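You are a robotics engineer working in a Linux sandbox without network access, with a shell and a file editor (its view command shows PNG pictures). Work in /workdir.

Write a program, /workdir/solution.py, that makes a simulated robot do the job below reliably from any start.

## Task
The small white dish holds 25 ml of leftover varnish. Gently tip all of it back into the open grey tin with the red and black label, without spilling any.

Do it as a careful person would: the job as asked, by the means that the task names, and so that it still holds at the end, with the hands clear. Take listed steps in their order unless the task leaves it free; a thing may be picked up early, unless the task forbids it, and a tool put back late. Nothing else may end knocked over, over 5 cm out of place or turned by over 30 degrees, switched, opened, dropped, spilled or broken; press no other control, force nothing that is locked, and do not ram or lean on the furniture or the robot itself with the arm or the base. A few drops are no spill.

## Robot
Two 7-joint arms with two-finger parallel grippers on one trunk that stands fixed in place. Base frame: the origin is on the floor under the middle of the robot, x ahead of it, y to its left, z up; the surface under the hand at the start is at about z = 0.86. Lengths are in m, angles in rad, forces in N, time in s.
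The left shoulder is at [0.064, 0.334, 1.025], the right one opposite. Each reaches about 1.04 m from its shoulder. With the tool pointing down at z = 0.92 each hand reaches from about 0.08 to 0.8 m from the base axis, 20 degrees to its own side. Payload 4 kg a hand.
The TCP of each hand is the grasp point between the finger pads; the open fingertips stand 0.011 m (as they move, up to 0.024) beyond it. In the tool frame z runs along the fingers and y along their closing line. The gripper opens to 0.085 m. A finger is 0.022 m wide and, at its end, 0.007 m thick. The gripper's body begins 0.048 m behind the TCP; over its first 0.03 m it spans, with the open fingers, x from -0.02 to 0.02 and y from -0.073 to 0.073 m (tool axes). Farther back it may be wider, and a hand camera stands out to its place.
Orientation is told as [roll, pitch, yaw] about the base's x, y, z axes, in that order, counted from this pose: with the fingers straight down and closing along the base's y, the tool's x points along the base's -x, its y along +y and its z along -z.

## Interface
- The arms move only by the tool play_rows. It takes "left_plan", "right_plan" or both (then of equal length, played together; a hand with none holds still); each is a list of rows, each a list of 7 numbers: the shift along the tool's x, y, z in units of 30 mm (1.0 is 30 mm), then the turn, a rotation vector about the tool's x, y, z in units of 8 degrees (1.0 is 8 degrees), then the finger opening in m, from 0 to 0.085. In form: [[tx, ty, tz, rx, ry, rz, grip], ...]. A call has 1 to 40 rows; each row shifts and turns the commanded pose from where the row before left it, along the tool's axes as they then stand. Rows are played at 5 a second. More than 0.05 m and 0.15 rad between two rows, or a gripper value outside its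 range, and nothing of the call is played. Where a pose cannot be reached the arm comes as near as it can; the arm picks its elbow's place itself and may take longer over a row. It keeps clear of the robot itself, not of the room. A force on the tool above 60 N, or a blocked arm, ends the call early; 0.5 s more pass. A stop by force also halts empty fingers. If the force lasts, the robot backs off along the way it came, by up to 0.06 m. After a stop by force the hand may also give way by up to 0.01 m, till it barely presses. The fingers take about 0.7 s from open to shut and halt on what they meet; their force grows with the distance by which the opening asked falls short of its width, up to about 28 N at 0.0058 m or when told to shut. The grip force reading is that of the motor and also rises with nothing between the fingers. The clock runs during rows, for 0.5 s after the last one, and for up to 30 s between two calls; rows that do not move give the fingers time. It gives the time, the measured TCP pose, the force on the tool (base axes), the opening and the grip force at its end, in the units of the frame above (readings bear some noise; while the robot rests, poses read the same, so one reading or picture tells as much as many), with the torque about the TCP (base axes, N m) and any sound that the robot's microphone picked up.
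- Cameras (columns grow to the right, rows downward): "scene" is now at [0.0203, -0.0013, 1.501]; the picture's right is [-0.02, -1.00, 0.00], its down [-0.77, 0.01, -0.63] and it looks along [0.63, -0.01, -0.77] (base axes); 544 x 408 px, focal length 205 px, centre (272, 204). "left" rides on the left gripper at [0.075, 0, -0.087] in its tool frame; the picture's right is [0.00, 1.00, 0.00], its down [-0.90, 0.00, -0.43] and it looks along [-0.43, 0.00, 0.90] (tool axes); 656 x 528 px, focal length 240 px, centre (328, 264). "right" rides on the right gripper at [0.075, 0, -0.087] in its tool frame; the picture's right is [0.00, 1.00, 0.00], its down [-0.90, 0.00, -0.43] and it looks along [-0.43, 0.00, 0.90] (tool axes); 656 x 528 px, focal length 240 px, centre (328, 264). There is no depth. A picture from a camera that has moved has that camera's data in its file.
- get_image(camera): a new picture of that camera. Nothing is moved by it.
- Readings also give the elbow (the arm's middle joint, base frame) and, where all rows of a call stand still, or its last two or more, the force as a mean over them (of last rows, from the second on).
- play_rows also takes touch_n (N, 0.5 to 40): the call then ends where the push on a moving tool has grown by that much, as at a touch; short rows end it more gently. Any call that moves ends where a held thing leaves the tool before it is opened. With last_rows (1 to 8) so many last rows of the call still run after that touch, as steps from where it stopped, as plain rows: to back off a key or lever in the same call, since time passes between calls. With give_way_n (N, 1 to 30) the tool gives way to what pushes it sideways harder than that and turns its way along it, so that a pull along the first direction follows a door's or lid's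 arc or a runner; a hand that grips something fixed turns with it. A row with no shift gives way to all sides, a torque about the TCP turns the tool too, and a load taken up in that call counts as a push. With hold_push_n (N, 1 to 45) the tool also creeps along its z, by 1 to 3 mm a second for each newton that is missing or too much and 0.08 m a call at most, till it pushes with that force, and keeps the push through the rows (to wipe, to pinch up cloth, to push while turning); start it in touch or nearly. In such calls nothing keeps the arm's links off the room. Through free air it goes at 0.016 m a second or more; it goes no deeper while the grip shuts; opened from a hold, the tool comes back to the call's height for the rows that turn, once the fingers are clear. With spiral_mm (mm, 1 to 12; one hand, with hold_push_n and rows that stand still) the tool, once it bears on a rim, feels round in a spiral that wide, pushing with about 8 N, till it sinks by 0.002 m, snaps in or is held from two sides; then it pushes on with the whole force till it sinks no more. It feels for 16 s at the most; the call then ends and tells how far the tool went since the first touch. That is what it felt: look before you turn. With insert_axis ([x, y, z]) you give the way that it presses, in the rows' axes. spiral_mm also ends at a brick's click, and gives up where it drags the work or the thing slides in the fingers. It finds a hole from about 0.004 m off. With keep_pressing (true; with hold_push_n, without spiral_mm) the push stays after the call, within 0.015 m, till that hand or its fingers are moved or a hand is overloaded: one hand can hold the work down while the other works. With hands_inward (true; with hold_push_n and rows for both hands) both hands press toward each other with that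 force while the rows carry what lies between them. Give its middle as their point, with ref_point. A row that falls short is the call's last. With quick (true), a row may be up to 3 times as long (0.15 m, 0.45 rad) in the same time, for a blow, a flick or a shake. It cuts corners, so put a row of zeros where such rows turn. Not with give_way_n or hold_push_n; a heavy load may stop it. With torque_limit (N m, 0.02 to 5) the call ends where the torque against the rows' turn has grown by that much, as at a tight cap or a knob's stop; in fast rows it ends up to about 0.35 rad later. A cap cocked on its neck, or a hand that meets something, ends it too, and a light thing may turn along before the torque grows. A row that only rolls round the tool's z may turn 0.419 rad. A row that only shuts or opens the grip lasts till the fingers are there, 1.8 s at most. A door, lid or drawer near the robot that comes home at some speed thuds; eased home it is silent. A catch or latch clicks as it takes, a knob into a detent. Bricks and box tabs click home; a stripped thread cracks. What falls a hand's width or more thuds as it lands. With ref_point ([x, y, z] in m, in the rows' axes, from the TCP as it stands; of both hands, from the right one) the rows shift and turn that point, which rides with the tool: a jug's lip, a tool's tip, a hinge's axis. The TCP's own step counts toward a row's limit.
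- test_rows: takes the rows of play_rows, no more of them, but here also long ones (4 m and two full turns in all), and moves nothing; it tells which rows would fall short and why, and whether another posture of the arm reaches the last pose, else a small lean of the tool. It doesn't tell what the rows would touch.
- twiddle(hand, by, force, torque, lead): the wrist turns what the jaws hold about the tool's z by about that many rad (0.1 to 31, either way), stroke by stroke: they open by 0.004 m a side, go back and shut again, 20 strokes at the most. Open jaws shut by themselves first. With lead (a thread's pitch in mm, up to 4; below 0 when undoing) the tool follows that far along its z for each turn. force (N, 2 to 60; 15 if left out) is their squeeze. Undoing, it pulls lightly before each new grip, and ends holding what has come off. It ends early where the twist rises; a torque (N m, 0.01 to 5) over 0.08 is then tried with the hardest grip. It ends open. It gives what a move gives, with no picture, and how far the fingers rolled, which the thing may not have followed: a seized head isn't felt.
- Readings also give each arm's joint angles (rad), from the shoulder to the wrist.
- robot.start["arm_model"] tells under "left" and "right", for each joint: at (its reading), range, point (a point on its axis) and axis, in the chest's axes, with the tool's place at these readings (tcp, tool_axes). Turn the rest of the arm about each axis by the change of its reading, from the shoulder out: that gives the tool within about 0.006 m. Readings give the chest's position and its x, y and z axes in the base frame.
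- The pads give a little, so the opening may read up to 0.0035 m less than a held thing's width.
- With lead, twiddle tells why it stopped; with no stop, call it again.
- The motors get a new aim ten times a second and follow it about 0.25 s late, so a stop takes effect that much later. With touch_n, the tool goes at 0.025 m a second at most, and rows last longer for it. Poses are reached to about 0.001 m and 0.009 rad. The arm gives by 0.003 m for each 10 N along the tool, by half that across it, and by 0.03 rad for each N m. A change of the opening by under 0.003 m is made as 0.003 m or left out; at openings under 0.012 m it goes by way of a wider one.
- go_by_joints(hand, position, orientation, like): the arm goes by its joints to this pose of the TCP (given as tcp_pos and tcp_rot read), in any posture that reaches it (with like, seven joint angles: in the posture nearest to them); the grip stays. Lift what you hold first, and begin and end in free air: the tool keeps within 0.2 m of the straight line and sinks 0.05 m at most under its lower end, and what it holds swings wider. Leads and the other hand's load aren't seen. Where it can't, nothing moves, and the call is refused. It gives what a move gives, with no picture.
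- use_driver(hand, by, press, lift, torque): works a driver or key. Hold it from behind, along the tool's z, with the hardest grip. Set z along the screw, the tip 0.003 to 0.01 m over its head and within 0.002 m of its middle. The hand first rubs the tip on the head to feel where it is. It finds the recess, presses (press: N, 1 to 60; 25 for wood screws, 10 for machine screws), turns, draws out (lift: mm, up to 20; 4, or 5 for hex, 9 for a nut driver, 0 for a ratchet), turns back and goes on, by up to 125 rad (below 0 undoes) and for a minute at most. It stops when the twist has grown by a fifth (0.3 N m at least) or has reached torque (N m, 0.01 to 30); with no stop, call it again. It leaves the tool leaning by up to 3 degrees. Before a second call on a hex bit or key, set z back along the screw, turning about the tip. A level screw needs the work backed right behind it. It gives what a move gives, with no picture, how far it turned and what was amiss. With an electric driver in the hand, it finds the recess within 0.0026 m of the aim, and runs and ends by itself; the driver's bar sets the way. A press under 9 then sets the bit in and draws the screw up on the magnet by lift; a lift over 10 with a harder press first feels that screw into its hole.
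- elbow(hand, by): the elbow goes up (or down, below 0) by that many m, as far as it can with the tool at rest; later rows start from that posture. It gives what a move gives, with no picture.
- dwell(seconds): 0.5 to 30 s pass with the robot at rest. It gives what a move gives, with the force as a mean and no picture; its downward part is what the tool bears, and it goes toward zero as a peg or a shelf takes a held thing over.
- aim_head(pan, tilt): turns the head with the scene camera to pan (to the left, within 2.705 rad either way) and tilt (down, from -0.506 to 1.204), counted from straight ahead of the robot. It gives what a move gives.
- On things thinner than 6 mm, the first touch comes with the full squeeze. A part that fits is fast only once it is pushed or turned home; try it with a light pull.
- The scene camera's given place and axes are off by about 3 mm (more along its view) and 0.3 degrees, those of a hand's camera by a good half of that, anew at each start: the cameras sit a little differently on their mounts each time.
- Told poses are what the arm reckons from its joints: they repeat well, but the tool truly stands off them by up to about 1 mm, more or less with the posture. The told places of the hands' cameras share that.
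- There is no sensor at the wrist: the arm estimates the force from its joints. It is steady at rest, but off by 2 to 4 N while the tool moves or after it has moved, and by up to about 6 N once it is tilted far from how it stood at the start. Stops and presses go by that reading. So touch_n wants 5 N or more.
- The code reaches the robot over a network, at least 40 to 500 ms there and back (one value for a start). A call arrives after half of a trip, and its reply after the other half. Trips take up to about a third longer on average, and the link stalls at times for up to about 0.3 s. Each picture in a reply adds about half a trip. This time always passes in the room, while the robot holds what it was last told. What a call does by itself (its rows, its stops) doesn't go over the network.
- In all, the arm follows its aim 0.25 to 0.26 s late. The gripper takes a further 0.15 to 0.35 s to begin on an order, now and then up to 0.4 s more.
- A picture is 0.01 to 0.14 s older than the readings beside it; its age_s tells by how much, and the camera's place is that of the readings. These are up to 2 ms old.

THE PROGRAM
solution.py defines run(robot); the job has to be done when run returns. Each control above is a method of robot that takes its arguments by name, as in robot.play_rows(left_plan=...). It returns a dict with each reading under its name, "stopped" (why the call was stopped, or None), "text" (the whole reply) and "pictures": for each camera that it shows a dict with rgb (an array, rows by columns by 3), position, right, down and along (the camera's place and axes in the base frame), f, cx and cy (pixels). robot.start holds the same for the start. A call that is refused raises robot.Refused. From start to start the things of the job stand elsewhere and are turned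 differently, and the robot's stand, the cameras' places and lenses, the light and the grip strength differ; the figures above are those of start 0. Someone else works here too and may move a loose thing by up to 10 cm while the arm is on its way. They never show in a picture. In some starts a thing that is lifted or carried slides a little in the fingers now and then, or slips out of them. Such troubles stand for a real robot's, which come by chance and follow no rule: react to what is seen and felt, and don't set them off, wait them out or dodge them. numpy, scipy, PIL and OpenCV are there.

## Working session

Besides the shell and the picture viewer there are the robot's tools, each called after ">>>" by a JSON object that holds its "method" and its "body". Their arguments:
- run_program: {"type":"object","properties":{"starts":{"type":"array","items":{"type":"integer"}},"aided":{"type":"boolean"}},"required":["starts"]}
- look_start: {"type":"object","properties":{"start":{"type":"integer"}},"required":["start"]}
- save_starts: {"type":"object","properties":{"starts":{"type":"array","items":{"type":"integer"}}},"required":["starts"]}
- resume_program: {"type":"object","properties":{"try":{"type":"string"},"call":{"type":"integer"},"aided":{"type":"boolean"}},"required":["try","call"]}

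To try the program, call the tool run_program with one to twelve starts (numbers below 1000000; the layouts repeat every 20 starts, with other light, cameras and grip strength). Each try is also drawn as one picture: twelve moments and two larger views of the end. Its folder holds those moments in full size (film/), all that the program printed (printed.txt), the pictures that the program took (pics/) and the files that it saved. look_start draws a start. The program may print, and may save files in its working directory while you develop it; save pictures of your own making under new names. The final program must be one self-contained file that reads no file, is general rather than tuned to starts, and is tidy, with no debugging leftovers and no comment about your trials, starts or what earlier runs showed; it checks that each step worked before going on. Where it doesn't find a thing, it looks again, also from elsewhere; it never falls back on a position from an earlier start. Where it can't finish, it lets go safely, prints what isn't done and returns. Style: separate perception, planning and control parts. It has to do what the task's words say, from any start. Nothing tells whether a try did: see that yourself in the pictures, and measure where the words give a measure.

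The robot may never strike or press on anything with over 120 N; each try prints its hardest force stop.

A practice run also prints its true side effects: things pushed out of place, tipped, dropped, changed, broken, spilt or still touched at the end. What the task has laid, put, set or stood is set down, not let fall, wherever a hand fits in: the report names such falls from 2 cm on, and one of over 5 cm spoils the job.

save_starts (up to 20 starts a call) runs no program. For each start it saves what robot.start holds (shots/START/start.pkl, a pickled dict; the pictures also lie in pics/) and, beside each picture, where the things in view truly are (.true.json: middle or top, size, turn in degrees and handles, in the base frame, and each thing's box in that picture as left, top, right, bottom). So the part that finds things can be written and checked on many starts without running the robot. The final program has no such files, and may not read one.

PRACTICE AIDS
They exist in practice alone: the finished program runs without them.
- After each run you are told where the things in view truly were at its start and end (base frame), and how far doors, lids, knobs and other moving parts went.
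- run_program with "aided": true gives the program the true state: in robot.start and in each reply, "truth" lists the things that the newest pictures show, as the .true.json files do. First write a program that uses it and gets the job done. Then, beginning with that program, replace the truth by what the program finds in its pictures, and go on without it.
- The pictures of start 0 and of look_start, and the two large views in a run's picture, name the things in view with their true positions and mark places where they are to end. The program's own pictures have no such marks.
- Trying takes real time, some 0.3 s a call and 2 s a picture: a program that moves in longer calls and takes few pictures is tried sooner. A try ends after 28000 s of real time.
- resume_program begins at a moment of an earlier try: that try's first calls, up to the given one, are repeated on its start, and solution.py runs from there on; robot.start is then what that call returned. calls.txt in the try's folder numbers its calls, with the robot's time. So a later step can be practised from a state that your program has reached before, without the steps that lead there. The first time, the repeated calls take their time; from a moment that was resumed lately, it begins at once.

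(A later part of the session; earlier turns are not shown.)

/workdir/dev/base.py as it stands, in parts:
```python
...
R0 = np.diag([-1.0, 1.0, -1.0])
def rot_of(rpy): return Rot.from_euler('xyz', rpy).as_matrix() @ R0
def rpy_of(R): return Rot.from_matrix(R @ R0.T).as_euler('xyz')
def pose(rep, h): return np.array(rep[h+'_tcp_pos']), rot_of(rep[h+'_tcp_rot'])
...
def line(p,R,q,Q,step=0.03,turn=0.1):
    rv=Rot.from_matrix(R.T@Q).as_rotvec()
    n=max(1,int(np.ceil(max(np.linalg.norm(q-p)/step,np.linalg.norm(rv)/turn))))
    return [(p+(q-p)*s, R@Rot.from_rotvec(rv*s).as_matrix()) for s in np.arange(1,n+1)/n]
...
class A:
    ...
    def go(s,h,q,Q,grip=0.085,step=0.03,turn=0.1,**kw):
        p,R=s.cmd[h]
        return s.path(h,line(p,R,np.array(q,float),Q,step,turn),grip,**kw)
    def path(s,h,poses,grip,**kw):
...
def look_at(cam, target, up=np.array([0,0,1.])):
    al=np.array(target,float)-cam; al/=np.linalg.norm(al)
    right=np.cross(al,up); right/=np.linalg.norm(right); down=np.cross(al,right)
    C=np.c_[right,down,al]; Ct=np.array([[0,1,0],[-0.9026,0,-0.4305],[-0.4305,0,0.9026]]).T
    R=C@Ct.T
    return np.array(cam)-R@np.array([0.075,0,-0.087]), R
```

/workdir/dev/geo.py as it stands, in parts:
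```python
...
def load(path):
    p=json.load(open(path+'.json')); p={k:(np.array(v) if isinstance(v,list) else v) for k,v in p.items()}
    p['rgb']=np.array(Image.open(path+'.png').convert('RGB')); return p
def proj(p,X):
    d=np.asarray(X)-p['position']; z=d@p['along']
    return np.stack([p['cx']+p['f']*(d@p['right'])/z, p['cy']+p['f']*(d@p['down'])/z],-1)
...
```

View /workdir/pics/a.png

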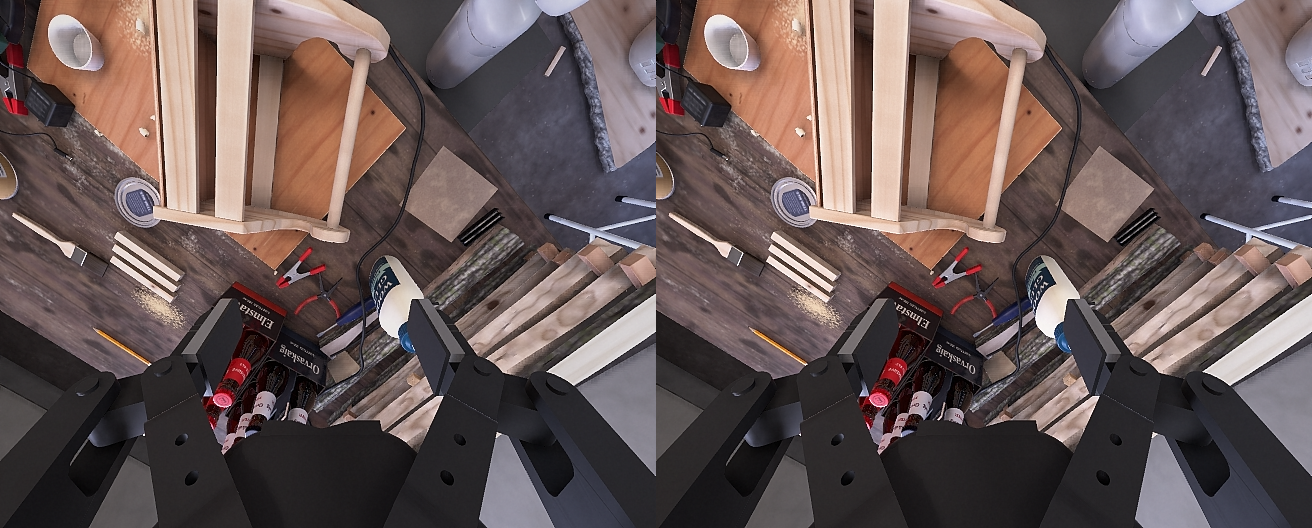

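```bash
cd /workdir; cat dev/base.py > solution.py; cat >> solution.py <<'EOF'
def run(robot):
    a=A(robot)
    a.go('left',[0.45,0.12,1.25],R0)
    a.go('right',[0.5,-0.25,1.12],R0)
    p,R=look_at(np.array([0.47,0.03,1.25]),[0.47,-0.25,1.18],up=np.array([0,0,-1.]))
    r=robot.go_by_joints(hand='left',position=list(p),orientation=list(rpy_of(R)))
    def snap(n):
        r=a.snap('left',n); pickle.dump((r['pictures']['left'],pose(a.rep,'right')),open(n+'_hand.pkl','wb'))
    snap('side')
    a.go('right',[0.5,-0.25,1.12],rot_of([0,0,-1.5708])); snap('front')
EOF
cat > dev/hand.py <<'EOF'
import pickle,glob,sys,cv2,numpy as np
sys.path.insert(0,'dev'); from geo import *
out=[]
for n,ax in (('side',0),('front',1)):
    p,(t,R)=pickle.load(open(sorted(glob.glob(f'runs/*_start3/{n}_hand.pkl'))[-1],'rb'))
    res=0.0006; u=(np.arange(440)-220)*res; w=-0.39+np.arange(720)*res
    off=0.0 if ax==0 else 0.06
    X=t+u[None,:,None]*R[:,ax]+w[:,None,None]*R[:,2]+off*R[:,0]
    uv=proj(p,X).astype(np.float32)-0.5
    im=cv2.remap(p['rgb'],uv[...,0],uv[...,1],cv2.INTER_CUBIC)
    im=(255*(im/255.)**0.6).astype(np.uint8)
    for a in np.arange(-0.35,0.01,0.05):
        y=int((a+0.39)/res); cv2.line(im,(0,y),(439,y),(0,255,0),1); cv2.putText(im,'%.2f'%a,(0,y-2),0,0.4,(255,255,0))
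    for a in np.arange(-0.1,0.11,0.05):
        x=int(a/res+220); cv2.line(im,(x,0),(x,719),(0,255,0),1); cv2.putText(im,'%.2f'%a,(x+2,12),0,0.4,(255,255,0))
    out.append(im)
Image.fromarray(np.hstack(out)).save('pics/hand.png')
EOF
```

```text
(no output)
```

>>> {"method": "run_program", "body": {"starts": [3], "aided": true}}

```text
start 3: the program ran to its end; ended at 21 s after 6 calls; force stops 0; side effects: none; picture: runs/007_start3/film.png
truly, at the start (base frame, m): glue dish middle [0.503, -0.131, 0.881], turned 35.0 degrees; polyurethane tin middle [0.357, -0.171, 0.926], turned -137.0 degrees; sander switch middle [0.307, -0.079, 0.999], slid to -0.004 (shut -0.004, open 0.004); speed dial middle [0.238, 0.003, 1.012], turned to 100.0 degrees (shut 0.0, open 200.0); beer caddy middle [0.392, 0.206, 0.942], turned 32.0 degrees; clamp trigger middle [0.401, -0.413, 0.948], turned to -0.0 degrees (shut 0.0, open 22.0); green-jawed bar clamp middle [0.345, -0.456, 0.904], turned 70.0 degrees; clamp trigger middle [0.313, -0.429, 0.942], turned to -0.0 degrees (shut 0.0, open 22.0); clamp release lever middle [0.435, -0.406, 0.948], turned to -0.0 degrees (shut 0.0, open 14.0); block plane middle [0.3, -0.347, 0.926], turned 33.0 degrees; clamp release lever middle [0.346, -0.432, 0.931], turned to -0.0 degrees (shut 0.0, open 14.0); sliding jaw middle [0.439, -0.443, 0.953], slid to -0.0 (shut -0.04, open 0.15); orbital sander middle [0.255, -0.019, 0.951], turned 128.0 degrees; black-jawed bar clamp middle [0.4, -0.433, 0.915], turned 60.0 degrees; cardboard box lid middle [0.307, -0.35, 0.904], turned to -0.0 degrees (shut 0.0, open 150.0); clamp trigger middle [0.46, -0.373, 0.925], turned to -0.0 degrees (shut 0.0, open 22.0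)
truly, at the end (base frame, m): glue dish middle [0.503, -0.131, 0.881], turned 35.0 degrees; polyurethane tin middle [0.357, -0.171, 0.926], turned -137.0 degrees; black-jawed bar clamp middle [0.491, -0.381, 0.945], turned 79.0 degrees; green-jawed bar clamp middle [0.554, -0.359, 0.913], turned 68.0 degrees; black-jawed bar clamp middle [0.4, -0.433, 0.915], turned 60.0 degrees; black-jawed bar clamp middle [0.502, -0.358, 0.895], turned 79.0 degrees; clamp trigger middle [0.46, -0.373, 0.925], turned to -0.0 degrees (shut 0.0, open 22.0); clamp release lever middle [0.495, -0.373, 0.92], turned to -0.0 degrees (shut 0.0, open 14.0); clamp release lever middle [0.435, -0.406, 0.948], turned to -0.0 degrees (shut 0.0, open 14.0); clamp trigger middle [0.401, -0.413, 0.948], turned to -0.0 degrees (shut 0.0, open 22.0); sliding jaw middle [0.491, -0.41, 0.919], slid to 0.0 (shut -0.04, open 0.15); green-jawed bar clamp middle [0.345, -0.456, 0.904], turned 70.0 degrees; sliding jaw middle [0.439, -0.443, 0.953], slid to -0.0 (shut -0.04, open 0.15); clamp release lever middle [0.544, -0.403, 0.891], turned to -0.0 degrees (shut 0.0, open 14.0); adapter lead middle [0.661, -0.255, 0.886]; sander switch middle [0.307, -0.079, 0.999], slid to -0.004 (shut -0.004, open 0.004)
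truly, parts that move: sander switch slides from -4 (shut) to 4 (open) mm: -4 at the start, -4 to -4 on the way, -4 at the end; speed dial turns from 0 (shut) to 200 (open) degrees: 100 at the start, 100 to 100 on the way, 100 at the end; clamp trigger turns from 0 (shut) to 22 (open) degrees: -0 at the start, -0 to -0 on the way, -0 at the end; clamp trigger turns from 0 (shut) to 22 (open) degrees: -0 at the start, -0 to -0 on the way, -0 at the end; clamp release lever turns from 0 (shut) to 14 (open) degrees: -0 at the start, -0 to -0 on the way, -0 at the end; clamp release lever turns from 0 (shut) to 14 (open) degrees: -0 at the start, -0 to -0 on the way, -0 at the end; sliding jaw slides from -40 (shut) to 150 (open) mm: -0 at the start, -0 to -0 on the way, -0 at the end; cardboard box lid turns from 0 (shut) to 150 (open) degrees: -0 at the start, -0 to -0 on the way, -0 at the end
```

```bash
cd /workdir; python3 dev/hand.py
```

```text
(no output)
```

View /workdir/pics/hand.png

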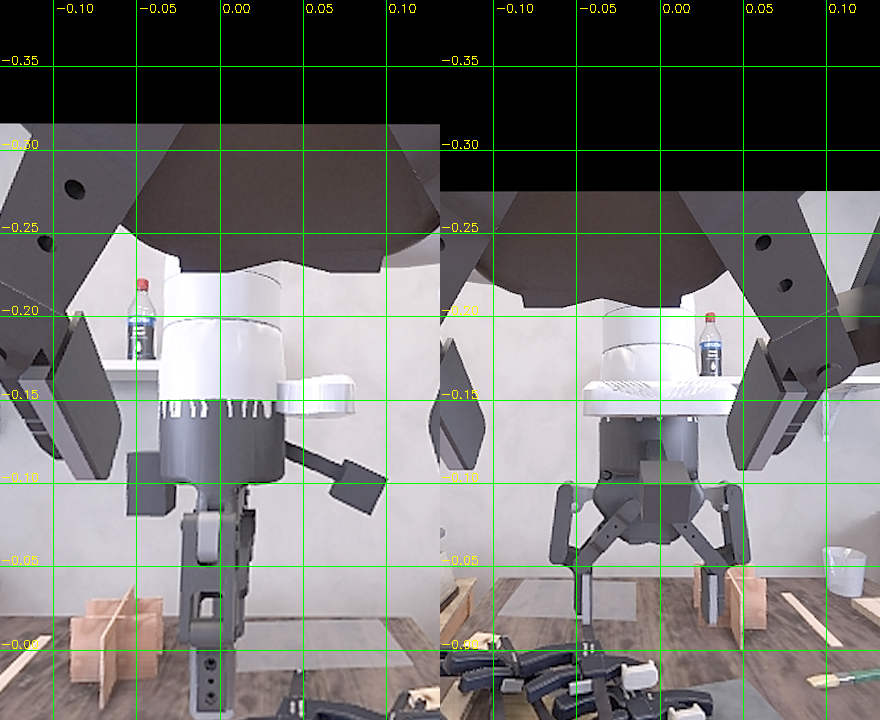

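```bash
cd /workdir; python3 - <<'EOF'
import pickle,numpy as np
from PIL import Image
W=Image.new('RGB',(1080,480))
for k,n in enumerate(('side','front')):
    p,_=pickle.load(open(f'runs/007_start3/{n}_hand.pkl','rb'))
    im=(255*(p['rgb']/255.)**0.6).astype(np.uint8)
    W.paste(Image.fromarray(im).crop((210,190,390,350)).rotate(180).resize((540,480),Image.BICUBIC),(540*k,0))
W.save('pics/a.png')
EOF
```

```text
(no output)
```

View /workdir/pics/a.png

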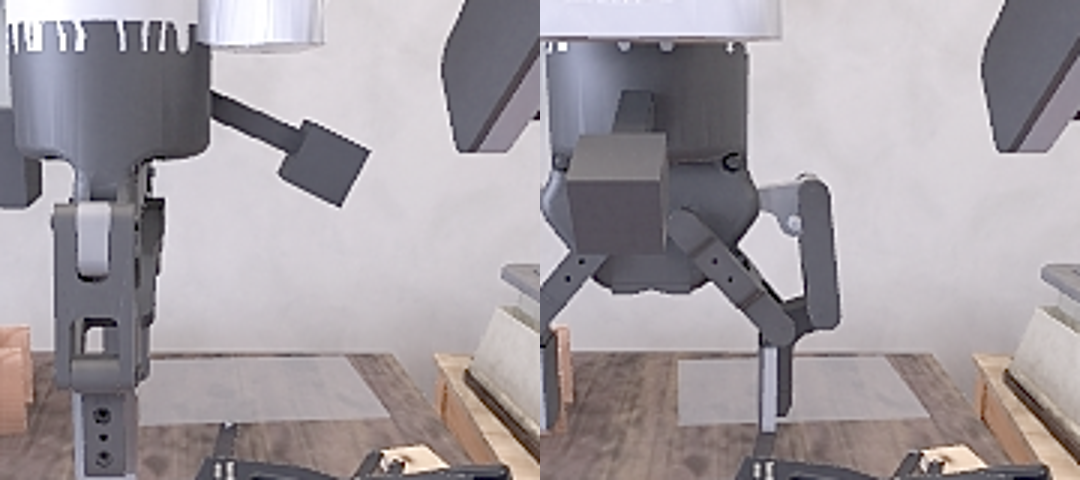

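```bash
cd /workdir; python3 - <<'EOF'
import pickle,numpy as np,sys,cv2
sys.path.insert(0,'dev'); from geo import *; from base import *
W=Image.new('RGB',(1080,360))
for k,(i,h) in enumerate(((8,'right'),(14,'left'),(16,'right'))):
    s=pickle.load(open(f'shots/{i}/start.pkl','rb')); p=s['pictures']['scene']; t,R=pose(s,h)
    u=proj(p,t+R@[0,0,-0.09]).astype(int); b=proj(p,t+R@[-0.045,0,-0.1])
    im=(255*(p['rgb']/255.)**0.6).astype(np.uint8)
    W.paste(Image.fromarray(im).crop((u[0]-60,u[1]-60,u[0]+60,u[1]+60)).resize((360,360),Image.BICUBIC),(360*k,0))
# where would a wall box be, seen by another camera?
p,_=pickle.load(open('runs/007_start3/side_hand.pkl','rb'))
d=p['along']+(383-328)/p['f']*p['right']+(298-264)/p['f']*p['down']
s=pickle.load(open('shots/3/start.pkl','rb')); q=s['pictures']['scene']
im=(255*(q['rgb']/255.)**0.6).astype(np.uint8).copy()
for L in np.arange(0.8,2.2,0.1):
    u=proj(q,p['position']+L*d).astype(int); cv2.circle(im,tuple(int(v) for v in u),2,(255,0,0),-1); print(L.round(1),u,end=' ')
W.save('pics/a.png')
EOF
```

```text
0.8 [407  23] 0.9 [424  19] 1.0 [440  15] 1.1 [454  12] 1.2 [467   9] 1.3 [479   6] 1.4 [489   4] 1.5 [499   2] 1.6 [509   0] 1.7 [517  -1] 1.8 [525  -3] 1.9 [533  -5] 2.0 [540  -7] 2.1 [546  -8] 
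```

View /workdir/pics/a.png

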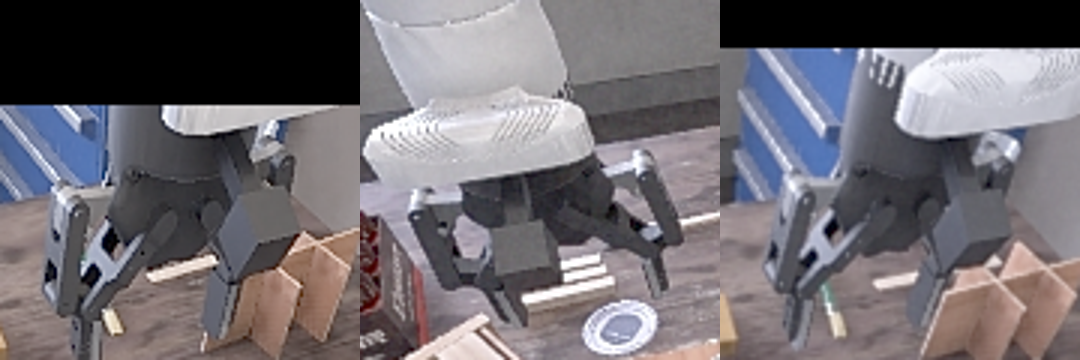

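```bash
cd /workdir; mkdir -p src; cat > src/a_head.py <<'EOF'
"""Tip the varnish from the small white dish back into the open tin.

Parts: geometry and known shapes, perception (rims, obstacles, the held dish),
planning (arm model, clearance, grasp and pour poses), control (guarded moves)
and the job itself. Lengths are in m and angles in rad, in the base frame unless
a name says otherwise.
"""
from dataclasses import dataclass

import cv2
import numpy as np
from scipy import ndimage
from scipy.optimize import least_squares
from scipy.spatial.transform import Rotation

# ------------------------------------------------------------------ geometry

UP = np.array([0.0, 0.0, 1.0])
TOOL_DOWN = np.diag([-1.0, 1.0, -1.0])
BENCH_Z = 0.86
OPEN, SHUT = 0.085, 0.0


@dataclass(frozen=True)
class Vessel:
    """A round open vessel. Its rim shows as a light ring, `band` wide."""
    name: str
    radius: float
    height: float
    band: float


DISH = Vessel("dish", radius=0.034, height=0.031, band=0.005)
TIN = Vessel("tin", radius=0.0545, height=0.120, band=0.004)


@dataclass(frozen=True)
class Pose:
    """A place of the TCP and the tool's axes (columns)."""
    p: np.ndarray
    R: np.ndarray

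    def shifted(self, by):
        return Pose(self.p + by, self.R)

    def to_base(self, points):
        return points @ self.R.T + self.p

    def to_tool(self, points):
        return (points - self.p) @ self.R

    def gap_to(self, other):
        """The distance and the angle to another pose."""
        turn = Rotation.from_matrix(self.R.T @ other.R)
        return np.linalg.norm(other.p - self.p), turn.magnitude()

    def toward(self, other, share):
        turn = Rotation.from_matrix(self.R.T @ other.R).as_rotvec()
        return Pose(self.p + share * (other.p - self.p), self.R @ turned(share * turn))


def turned(rotation_vector):
    return Rotation.from_rotvec(rotation_vector).as_matrix()


def unit(vector):
    return vector / np.linalg.norm(vector, axis=-1, keepdims=True)


def heading(azimuth):
    """Level unit vectors at these azimuths."""
    azimuth = np.asarray(azimuth, float)
    return np.stack([np.cos(azimuth), np.sin(azimuth), np.zeros_like(azimuth)], -1)


def leaning(azimuth, lean):
    """Tool axes with the camera toward the azimuth and the fingers leaning that way too."""
    ahead = heading(azimuth)
    z = ahead * np.sin(lean) - UP * np.cos(lean)
    x = ahead * np.cos(lean) + UP * np.sin(lean)
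    return np.column_stack([x, np.cross(z, x), z])


def round_angles(count):
    return np.arange(count) * 2 * np.pi / count

EOF
cat > src/b_percep.py <<'EOF'

# ---------------------------------------------------------------- perception

class View:
    """A picture from a hand's camera, with its geometry."""

    def __init__(self, picture):
        self.rgb = np.asarray(picture["rgb"], np.float32)
        self.position = np.asarray(picture["position"], float)
        self.axes = np.array([picture[key] for key in ("right", "down", "along")], float)
        self.f = picture["f"]
        self.centre = np.array([picture["cx"], picture["cy"]]) - 0.5
        # High on white and bare metal, low on wood, varnish and dark things.
        self.paleness = self.rgb[..., 2] - 0.5 * self.rgb[..., 0]
        self.clear = self._clear_of_gripper()

    def _clear_of_gripper(self):
        rows, columns = np.indices(self.paleness.shape)
        down, side = (rows - self.centre[1]) / self.f, np.abs(columns - self.centre[0]) / self.f
        return ((down < 0.11) | ((side < 0.33) & (down < 0.62))).astype(np.float32)

    def project(self, points):
        local = (points - self.position) @ self.axes.T
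        return self.centre + self.f * local[..., :2] / np.maximum(local[..., 2:], 1e-3)

    def sample(self, image, points):
        """The image's values where an array of points (rows, columns, 3) shows."""
        pixels = self.project(points).astype(np.float32)
        return cv2.remap(image, pixels[..., 0], pixels[..., 1], cv2.INTER_LINEAR)

    def sees(self, points):
        return self.sample(self.clear, points) > 0.99


@dataclass(frozen=True)
class Rim:
    """A level circle; `support` is the share of its outline that the pictures confirm."""
    centre: np.ndarray
    radius: float
    support: float


def level_grid(middle, reach, cell, z):
    ticks = np.arange(-reach, reach + cell / 2, cell)
    x, y = np.meshgrid(middle[0] + ticks, middle[1] + ticks, indexing="ij")
    return np.stack([x, y, np.full_like(x, z)], -1)


def ring_evidence(view, vessel, grid):
    """How well a light ring of the vessel's size fits round each grid point, and how much of it is in view."""
    cell = grid[1, 0, 0] - grid[0, 0, 0]
    pale = view.sample(cv2.GaussianBlur(view.paleness, (0, 0), 0.8), grid)
    seen = view.sees(grid)
    margin = int(vessel.radius / cell) + 8
    pale, seen = np.pad(pale, margin), np.pad(seen, margin)
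    size = grid.shape[0]

    def at(image, radius, direction):
        i, j = margin + np.round(radius * direction[:2] / cell).astype(int)
        return image[i:i + size, j:j + size]

    directions = heading(round_angles(32))
    fit, share = np.zeros((2, size, size), np.float32)
    for direction in directions:
        ring = at(pale, vessel.radius - vessel.band / 2, direction)
        ground = at(pale, vessel.radius + vessel.band, direction)
        if vessel is TIN:
            ground = np.maximum(ground, at(pale, vessel.radius - 1.8 * vessel.band, direction))
        valid = at(seen, vessel.radius + vessel.band, direction) & at(seen, vessel.radius / 2, direction)
        fit += valid * np.clip((ring - ground) / 40, -0.5, 1)
        share += valid
    return fit / len(directions), share / len(directions)


def rim_candidates(views, vessel, middle, reach, rim_z, count=3):
    """The likeliest places of the vessel's rim, at heights near the expected one."""
    scores, grids = [], []
    for z in rim_z:
        grid = level_grid(middle, reach, 0.002, z)
        fit, share = np.sum([ring_evidence(view, vessel, grid) for view in views], axis=0)
        scores.append(fit / np.maximum(share, 0.6 * len(views)))
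        grids.append(grid)
    scores, grids = np.array(scores), np.array(grids)
    places = []
    while len(places) < count and scores.max() > 0.3:
        place = grids.reshape(-1, 3)[scores.argmax()]
        places.append(place)
        scores[np.linalg.norm(grids[..., :2] - place[:2], axis=-1) < vessel.radius] = 0
    return places


def outline_points(view, centre, radius, axes, window, skip_gripper=True):
    """Points near a circle (in the plane of the first two axes) where light gives way to darker outward."""
    angles = round_angles(90)
    spokes = np.outer(np.cos(angles), axes[:, 0]) + np.outer(np.sin(angles), axes[:, 1])
    pixel = np.linalg.norm(centre - view.position) / view.f
    radii = radius + np.arange(-window - 2 * pixel, window + 2 * pixel, pixel / 4)
    points = centre + spokes[:, None] * radii[None, :, None]
    fall = -ndimage.gaussian_filter1d(view.sample(view.paleness, points), 3.0, axis=1, order=1, mode="nearest")
    fall[:, np.abs(radii - radius) > window] = 0
    best = fall.argmax(axis=1)
    valid = view.sees(points).all(axis=1) if skip_gripper else np.ones(len(angles), bool)
    return points[np.arange(len(angles)), best][valid], fall.max(axis=1)[valid] > 0.8


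def fit_rim(views, vessel, guess):
    """The level circle that fits the rim's outer edge in all views; one view alone takes the radius as known."""
    centre, radius = np.array(guess, float), vessel.radius
    for window in (0.006, 0.003, 0.002):
        found = [outline_points(view, centre, radius, np.eye(3), window) for view in views]
        origins = np.concatenate([np.tile(view.position, (sharp.sum(), 1)) for view, (_, sharp) in zip(views, found)])
        rays = np.concatenate([points[sharp] for points, sharp in found]) - origins
        if len(rays) < 30:
            return Rim(centre, radius, 0.0)

        def misses(x):
            hits = origins + rays * ((x[2] - origins[:, 2]) / rays[:, 2])[:, None]
            return np.linalg.norm(hits[:, :2] - x[:2], axis=1) - x[3]

        fit = least_squares(lambda x: np.append(misses(x), x[3] - vessel.radius), [*centre, radius],
                            loss="soft_l1", f_scale=0.0005, x_scale=0.001)
        centre, radius = fit.x[:3], fit.x[3]
    return Rim(centre, radius, np.sum(np.abs(misses(fit.x)) < 0.0015) / sum(len(sharp) for _, sharp in found))


def find_rim(views, vessel, middle, reach, rim_z):
    """The vessel's rim within reach of the middle, or None."""
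    rims = [fit_rim(views, vessel, guess) for guess in rim_candidates(views, vessel, middle, reach, rim_z)]
    return rims
EOF
cat > dev/t_rim.py <<'EOF'
import sys,glob,pickle,time,json
exec(open('src/a_head.py').read()+open('src/b_percep.py').read())
np.set_printoptions(precision=1,suppress=True,linewidth=170)
def tr(T,n):
    t=[t for t in T if t['name']==n][0]; return np.array(t['centre'][:2]+[t['foot_top_z'][1]])
def show(tag,V,T):
    out=[]
    for ves,n in ((DISH,'glue dish'),(TIN,'polyurethane tin')):
        t0=time.time(); rims=find_rim(V,ves,(0.45,-0.05),0.35,BENCH_Z+ves.height+np.array([-0.01,0,0.01,0.02]))
        out.append(' '.join(f"{(r.centre-tr(T,n))*1000} r{r.radius*1000:.1f} s{r.support:.2f}" for r in rims)+f' ({time.time()-t0:.1f}s)')
    print(tag,' | '.join(out))
for d in sorted(glob.glob('runs/00[45]_*')):
    R=[pickle.load(open(f,'rb')) for f in sorted(glob.glob(d+'/0[0-5]_s?.pkl'))]
    show(d[5:],[View(r['pictures']['right']) for r in R],R[2]['truth'])
for i in range(20):
    s=pickle.load(open(f'shots/{i}/start.pkl','rb'))
    show(i,[View(s['pictures'][c]) for c in ('left','right')],json.load(open(f'shots/{i}/pics/000_left.true.json'))['things']+json.load(open(f'shots/{i}/pics/000_scene.true.json'))['things'])
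EOF
python3 dev/t_rim.py
```

```text
004_start0 [-0.7  1.2  0.7] r34.8 s1.00 [ 101.7 -229.7  -15. ] r31.9 s0.45 [-196.9   72.2  -14.1] r37.7 s0.37 (0.6s) | [-0.6  1.3  3. ] r54.5 s0.88 (0.5s)
004_start3 [ 1.  -0.7  1.1] r34.5 s1.00 [ 101.  -212.   -16.3] r32.3 s0.48 [-198.    90.6  -14.1] r37.0 s0.36 (0.5s) | [ 1.  -0.2  2.3] r54.2 s0.90 (0.5s)
004_start6 [ 2.6  1.9 -2. ] r34.6 s1.00 [ 124.4 -279.6  -24.7] r31.7 s0.47 [-183.5   33.    -1.7] r36.6 s0.36 (0.6s) | [ 2.5  1.8 -0.8] r54.3 s0.89 (0.5s)
005_start12 [-0.1  0.7  0.2] r35.0 s1.00 [  68.9 -259.6   -4.2] r29.3 s0.54 [ 105.8 -155.2    8.3] r32.4 s0.35 (0.5s) | [-0.1  0.2  2.7] r54.4 s0.97 (0.5s)
005_start25 [ 1.5  2.1 -1.3] r34.5 s1.00 [ 114.4 -279.4  -25.3] r31.3 s0.48 [-191.4   33.5    0.7] r36.6 s0.38 (0.5s) | [ 1.   2.4 -0.4] r54.3 s0.91 (0.5s)
005_start3 [ 1.4 -0.5  0.4] r34.6 s1.00 [ 102.8 -213.   -17.6] r33.4 s0.43 [-197.8   90.4  -13.9] r37.0 s0.45 (0.5s) | [ 1.1 -0.2  1.6] r54.3 s0.90 (0.5s)
005_start47 [ 3.6 -0.1 -3.5] r34.5 s0.99 [  95.6 -269.1  -26.9] r32.0 s0.46 [-214.5   43.2   -5.7] r36.8 s0.37 (0.5s) | [ 3.9 -0.7 -3.4] r54.3 s0.92 (0.5s)
0 [ 0.4  3.4 -4.2] r35.0 s0.98 [-118.5  149.8  386.1] r34.0 s1.00 [ 100.5 -218.    -6.1] r35.8 s0.45 (0.3s) | [-0.4  3.  -0.7] r55.2 s0.94 (0.2s)
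1 [0.3 0.1 0.4] r34.8 s0.91 [-275.9  153.9  386.7] r34.0 s0.00 [-77.1 288.4  15.1] r31.1 s0.26 (0.2s) | [0.4 0.3 1.7] r54.4 s0.85 (0.2s)
2 [ 0.2 -2.1 -0.4] r35.0 s0.97 [ 259.1 -102.6   18.6] r32.5 s0.47 [-234.2  109.6  414.9] r34.0 s0.00 (0.2s) | [ 1.  -1.5 -0.1] r54.7 s0.94 (0.2s)
3 [-0.2 -0.7  0.7] r34.3 s0.99 [  95.4 -197.7   -1.4] r35.0 s0.37 [-90.9 168.7 386.6] r34.0 s1.00 (0.2s) | [ 1.  -0.3  2.2] r54.3 s0.95 (0.2s)
4 [ 4.3  0.  -6.5] r35.9 s1.00 [-257.8  114.3  385.9] r34.0 s0.00 [-282.8 -183.7  386.4] r34.0 s0.00 (0.2s) | [ 1.6  0.4 -0.1] r55.0 s0.96 (0.2s)
5 [ 2.4 -1.  -5.8] r35.3 s1.00 [-211.5  136.6  386.6] r0.1 s0.00 [-227.4 -252.8  386.3] r34.0 s0.00 (0.3s) | [ 1.4 -1.2 -3. ] r55.0 s0.98 (0.2s)
6 [ 2.8  1.8 -1.9] r34.9 s1.00 [-229.   129.7  419.4] r34.0 s0.00 [-222.  -121.2  386.6] r34.0 s0.00 (0.2s) | [ 3.2  1.9 -1.4] r54.6 s0.98 (0.2s)
7 [ 3.6  0.5 -4.3] r35.4 s0.99 [-223.8  113.4  385.8] r0.1 s0.00 [-213.8 -283.4  386.6] r34.0 s0.00 (0.3s) | [ 2.  -0.1 -1.8] r54.9 s0.99 (0.2s)
8 [ 0.4  0.3 -1.6] r34.6 s0.86 [-248.6 -229.5  385.6] r0.1 s0.00 [-279.   124.1  386.1] r34.0 s0.00 (0.3s) | [ 1.   0.5 -0.3] r55.1 s0.98 (0.2s)
9 [  3.8   1.7 -10.6] r35.7 s1.00 [  72.5 -210.8  -14.8] r33.8 s0.55 [-148.8 -209.2   18.7] r34.4 s0.41 (0.3s) | [ 0.7  2.5 -4. ] r55.3 s0.89 (0.2s)
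10 [-5.7 -1.9  2.4] r34.7 s0.99 [-268.7  147.5  385.9] r34.0 s0.00 [-109.2  287.6   16.3] r35.8 s0.41 (0.2s) | [-4.  -0.9  3.1] r54.3 s0.94 (0.2s)
11 [ 3.3  3.  -8.2] r35.1 s1.00 [-224.8  130.1  384.1] r0.3 s0.00 [-231.1  163.6  386.2] r34.0 s0.00 (0.3s) | [ 1.3  2.4 -3.7] r54.9 s0.97 (0.2s)
12 [-0.1  0.9 -0.7] r35.4 s1.00 [-278.2  125.6  407.7] r0.1 s0.00 [-348.1  -94.   414.2] r34.0 s0.00 (0.3s) | [ 1.1  0.6 -0. ] r55.1 s0.99 (0.2s)
13 [-3.   0.6  4.1] r34.3 s0.90 [-205.4  165.3  386. ] r34.0 s0.00 [ 62.9 156.  104.7] r33.9 s1.00 (0.3s) | [-1.2  1.   4.7] r54.0 s0.93 (0.2s)
14 [ 2.   1.9 -4. ] r35.5 s1.00 [-209.8 -255.8  386.1] r34.0 s0.00 [-242.2  125.5  386.4] r34.0 s0.00 (0.3s) | [ 0.5  0.5 -1.7] r54.8 s0.77 (0.2s)
15 [-3.6  1.4  6.2] r34.7 s0.86 [-85.4 293.   16.6] r32.0 s0.35 [-56.4 315.1 -16.9] r34.2 s0.44 (0.2s) | [-0.9  1.8  5.6] r54.4 s0.94 (0.2s)
16 [ 1.6  1.7 -0.3] r35.0 s0.81 [-193.2  124.5  386.7] r34.0 s0.00 [-211.1 -221.1  385.1] r0.1 s0.00 (0.3s) | [1.8 1.3 0.7] r54.5 s0.98 (0.2s)
17 [-6.3  4.9  9.4] r33.7 s0.99 [-243.7  167.1  386.2] r34.0 s0.00 [-298.8 -169.   411.4] r34.0 s0.00 (0.2s) | [1.2 1.8 1.5] r54.8 s0.81 (0.2s)
18 [-1.7  0.2  2.1] r34.5 s0.87 [-141.7  269.4   18.7] r35.0 s0.36 [-171.6  171.5  386.2] r34.0 s0.00 (0.2s) | [-0.   1.4  3.2] r54.3 s0.95 (0.2s)
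19 [-2.6 -0.2 -0.6] r35.1 s0.95 [-221.4  134.   385.7] r0.1 s0.00 [122.7 -50.5  -5.2] r36.8 s0.58 (0.3s) | [-2.3 -0.1  1.3] r54.8 s0.94 (0.2s)
```

```bash
cd /workdir; python3 - <<'EOF'
s=open('src/b_percep.py').read()
s=s[:s.index('def find_rim')]+'''def find_rim(views, vessel, middle, reach, rim_z):
    """The vessel's rim within reach of the middle and near one of the heights, or None."""
    for guess in rim_candidates(views, vessel, middle, reach, rim_z):
        rim = fit_rim(views, vessel, guess)
        if rim.support > 0.7 and abs(rim.radius - vessel.radius) < 0.003 and np.linalg.norm(rim.centre - guess) < 0.025:
            return rim
    return None


def stereo_points(first, second, lowest, highest):
    """Surface points between two heights, from two pictures taken at one height."""
    baseline = np.linalg.norm(second.position - first.position)
    right = (second.position - first.position) / baseline
    along = unit(-UP + right * right[2])
    down = np.cross(along, right)
    half, f = 340, first.f
    ticks = np.arange(-half, half) / f
    rays = along + ticks[None, :, None] * right + ticks[:, None, None] * down
    images, seen = [], []
    for view in (first, second):
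        seen.append(view.sees(view.position + rays))
        bright = 255 * (np.clip(view.sample(view.rgb, view.position + rays), 0, 255) / 255) ** 0.7
        images.append(cv2.GaussianBlur(bright, (0, 0), 0.7).astype(np.uint8))
    least = int(f * baseline / (first.position[2] - lowest))
    span = 16 * int(np.ceil((f * baseline / (first.position[2] - highest) - least) / 16))
    matcher = cv2.StereoSGBM_create(least, span, 5, P1=500, P2=3000, disp12MaxDiff=1, uniquenessRatio=10,
                                    speckleWindowSize=60, speckleRange=1, mode=cv2.STEREO_SGBM_MODE_HH)
    disparity = matcher.compute(*images) / 16.0
    rows, columns = np.nonzero((disparity >= least) & seen[0])
    shift = disparity[rows, columns]
    both = seen[1][rows, np.clip(np.round(columns - shift).astype(int), 0, None)]
    points = first.position + rays[rows, columns] * (f * baseline / shift)[:, None]
    return points[both & (points[:, 2] < highest)]


def obstacle_points(views, middle):
    """Points on the things round the middle on which several pairs of pictures agree."""
    cell, reach, lowest, highest = 0.006, 0.36, BENCH_Z - 0.02, BENCH_Z + 0.24
    corner = np.array([middle[0] - reach, middle[1] - reach, lowest])
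    shape = np.ceil(np.array([2 * reach, 2 * reach, highest - lowest]) / cell).astype(int)
    votes, hit = np.zeros(shape, int), np.zeros(shape, bool)
    for k, first in enumerate(views):
        for second in views[:k]:
            if not 0.03 < np.linalg.norm(first.position - second.position) < 0.11:
                continue
            index = np.floor((stereo_points(first, second, lowest, highest) - corner) / cell).astype(int)
            filled = np.zeros(shape, bool)
            filled[tuple(index[np.all((index >= 0) & (index < shape), axis=1)].T)] = True
            votes += ndimage.maximum_filter(filled, (1, 1, 3))
            hit |= filled
    solid = hit & (votes >= 3)
    labels, _ = ndimage.label(solid, np.ones((3, 3, 3)))
    solid &= np.bincount(labels.ravel())[labels] >= 12
    return corner + (np.argwhere(solid) + 0.5) * cell
'''
open('src/b_percep.py','w').write(s)
EOF
cat > dev/t_st.py <<'EOF'
import sys,glob,pickle,time,json
exec(open('src/a_head.py').read()+open('src/b_percep.py').read())
from PIL import Image
out=[]
for d in sorted(glob.glob('runs/00[45]_*'))[:6]:
    R=[pickle.load(open(f,'rb')) for f in sorted(glob.glob(d+'/0[0-5]_s?.pkl'))]
    V=[View(r['pictures']['right']) for r in R]
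    t0=time.time(); P=obstacle_points(V,(0.45,-0.1)); print(d,len(P),time.time()-t0)
    H=np.zeros((120,120)); ij=np.floor((P[:,:2]-[0.09,-0.46])/0.006).astype(int); np.maximum.at(H,(ij[:,0],ij[:,1]),P[:,2])
    im=cv2.applyColorMap(np.clip((H-0.85)/0.22*255,0,255).astype(np.uint8),cv2.COLORMAP_TURBO)[...,::-1].copy(); im[H==0]=255
    out.append(cv2.resize(im[::-1,::-1],None,fx=3.5,fy=3.5,interpolation=cv2.INTER_NEAREST))
Image.fromarray(np.vstack([np.hstack(out[:3]),np.hstack(out[3:6])])).save('pics/a.png')
EOF
python3 dev/t_st.py
```

```text
runs/004_start0 26981 2.720261573791504
runs/004_start3 27972 2.511441946029663
runs/004_start6 28720 2.449204921722412
runs/005_start12 27820 2.430859088897705
runs/005_start25 28289 2.4106221199035645
runs/005_start3 29014 2.5875189304351807
```

View /workdir/pics/a.png

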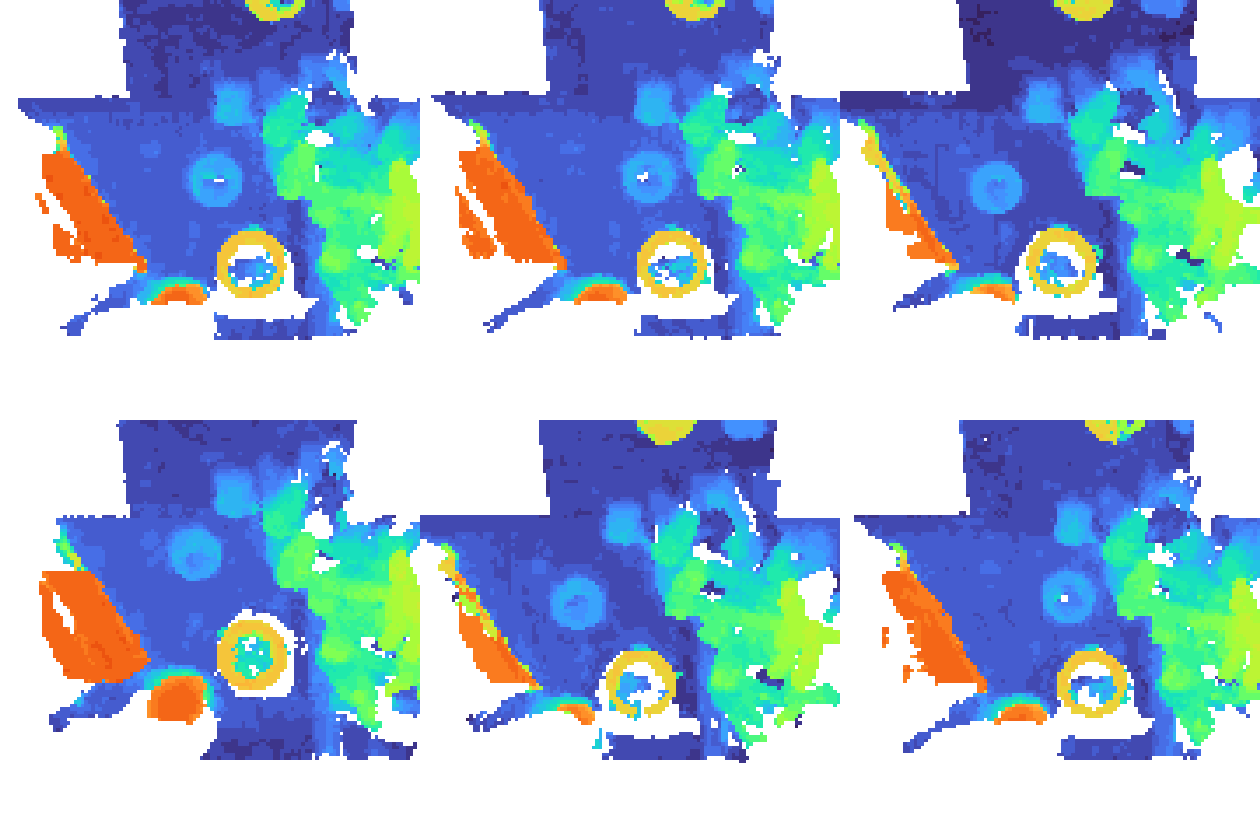

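```bash
cd /workdir; python3 - <<'EOF'
import pickle,glob
from PIL import Image
runs=['004_start3','004_start6','005_start3','005_start12','005_start25','005_start47']
names=['at','over','p48','p72','p102','drain','back']
W=Image.new('RGB',(190*len(names),200*len(runs)))
for i,r in enumerate(runs):
    for j,n in enumerate(names):
        f=glob.glob(f'runs/{r}/*_{n}.pkl')[0]
        W.paste(Image.fromarray(pickle.load(open(f,'rb'))['pictures']['right']['rgb']).crop((233,240,423,440)),(190*j,200*i))
W.save('pics/a.png')
EOF
```

```text
(no output)
```

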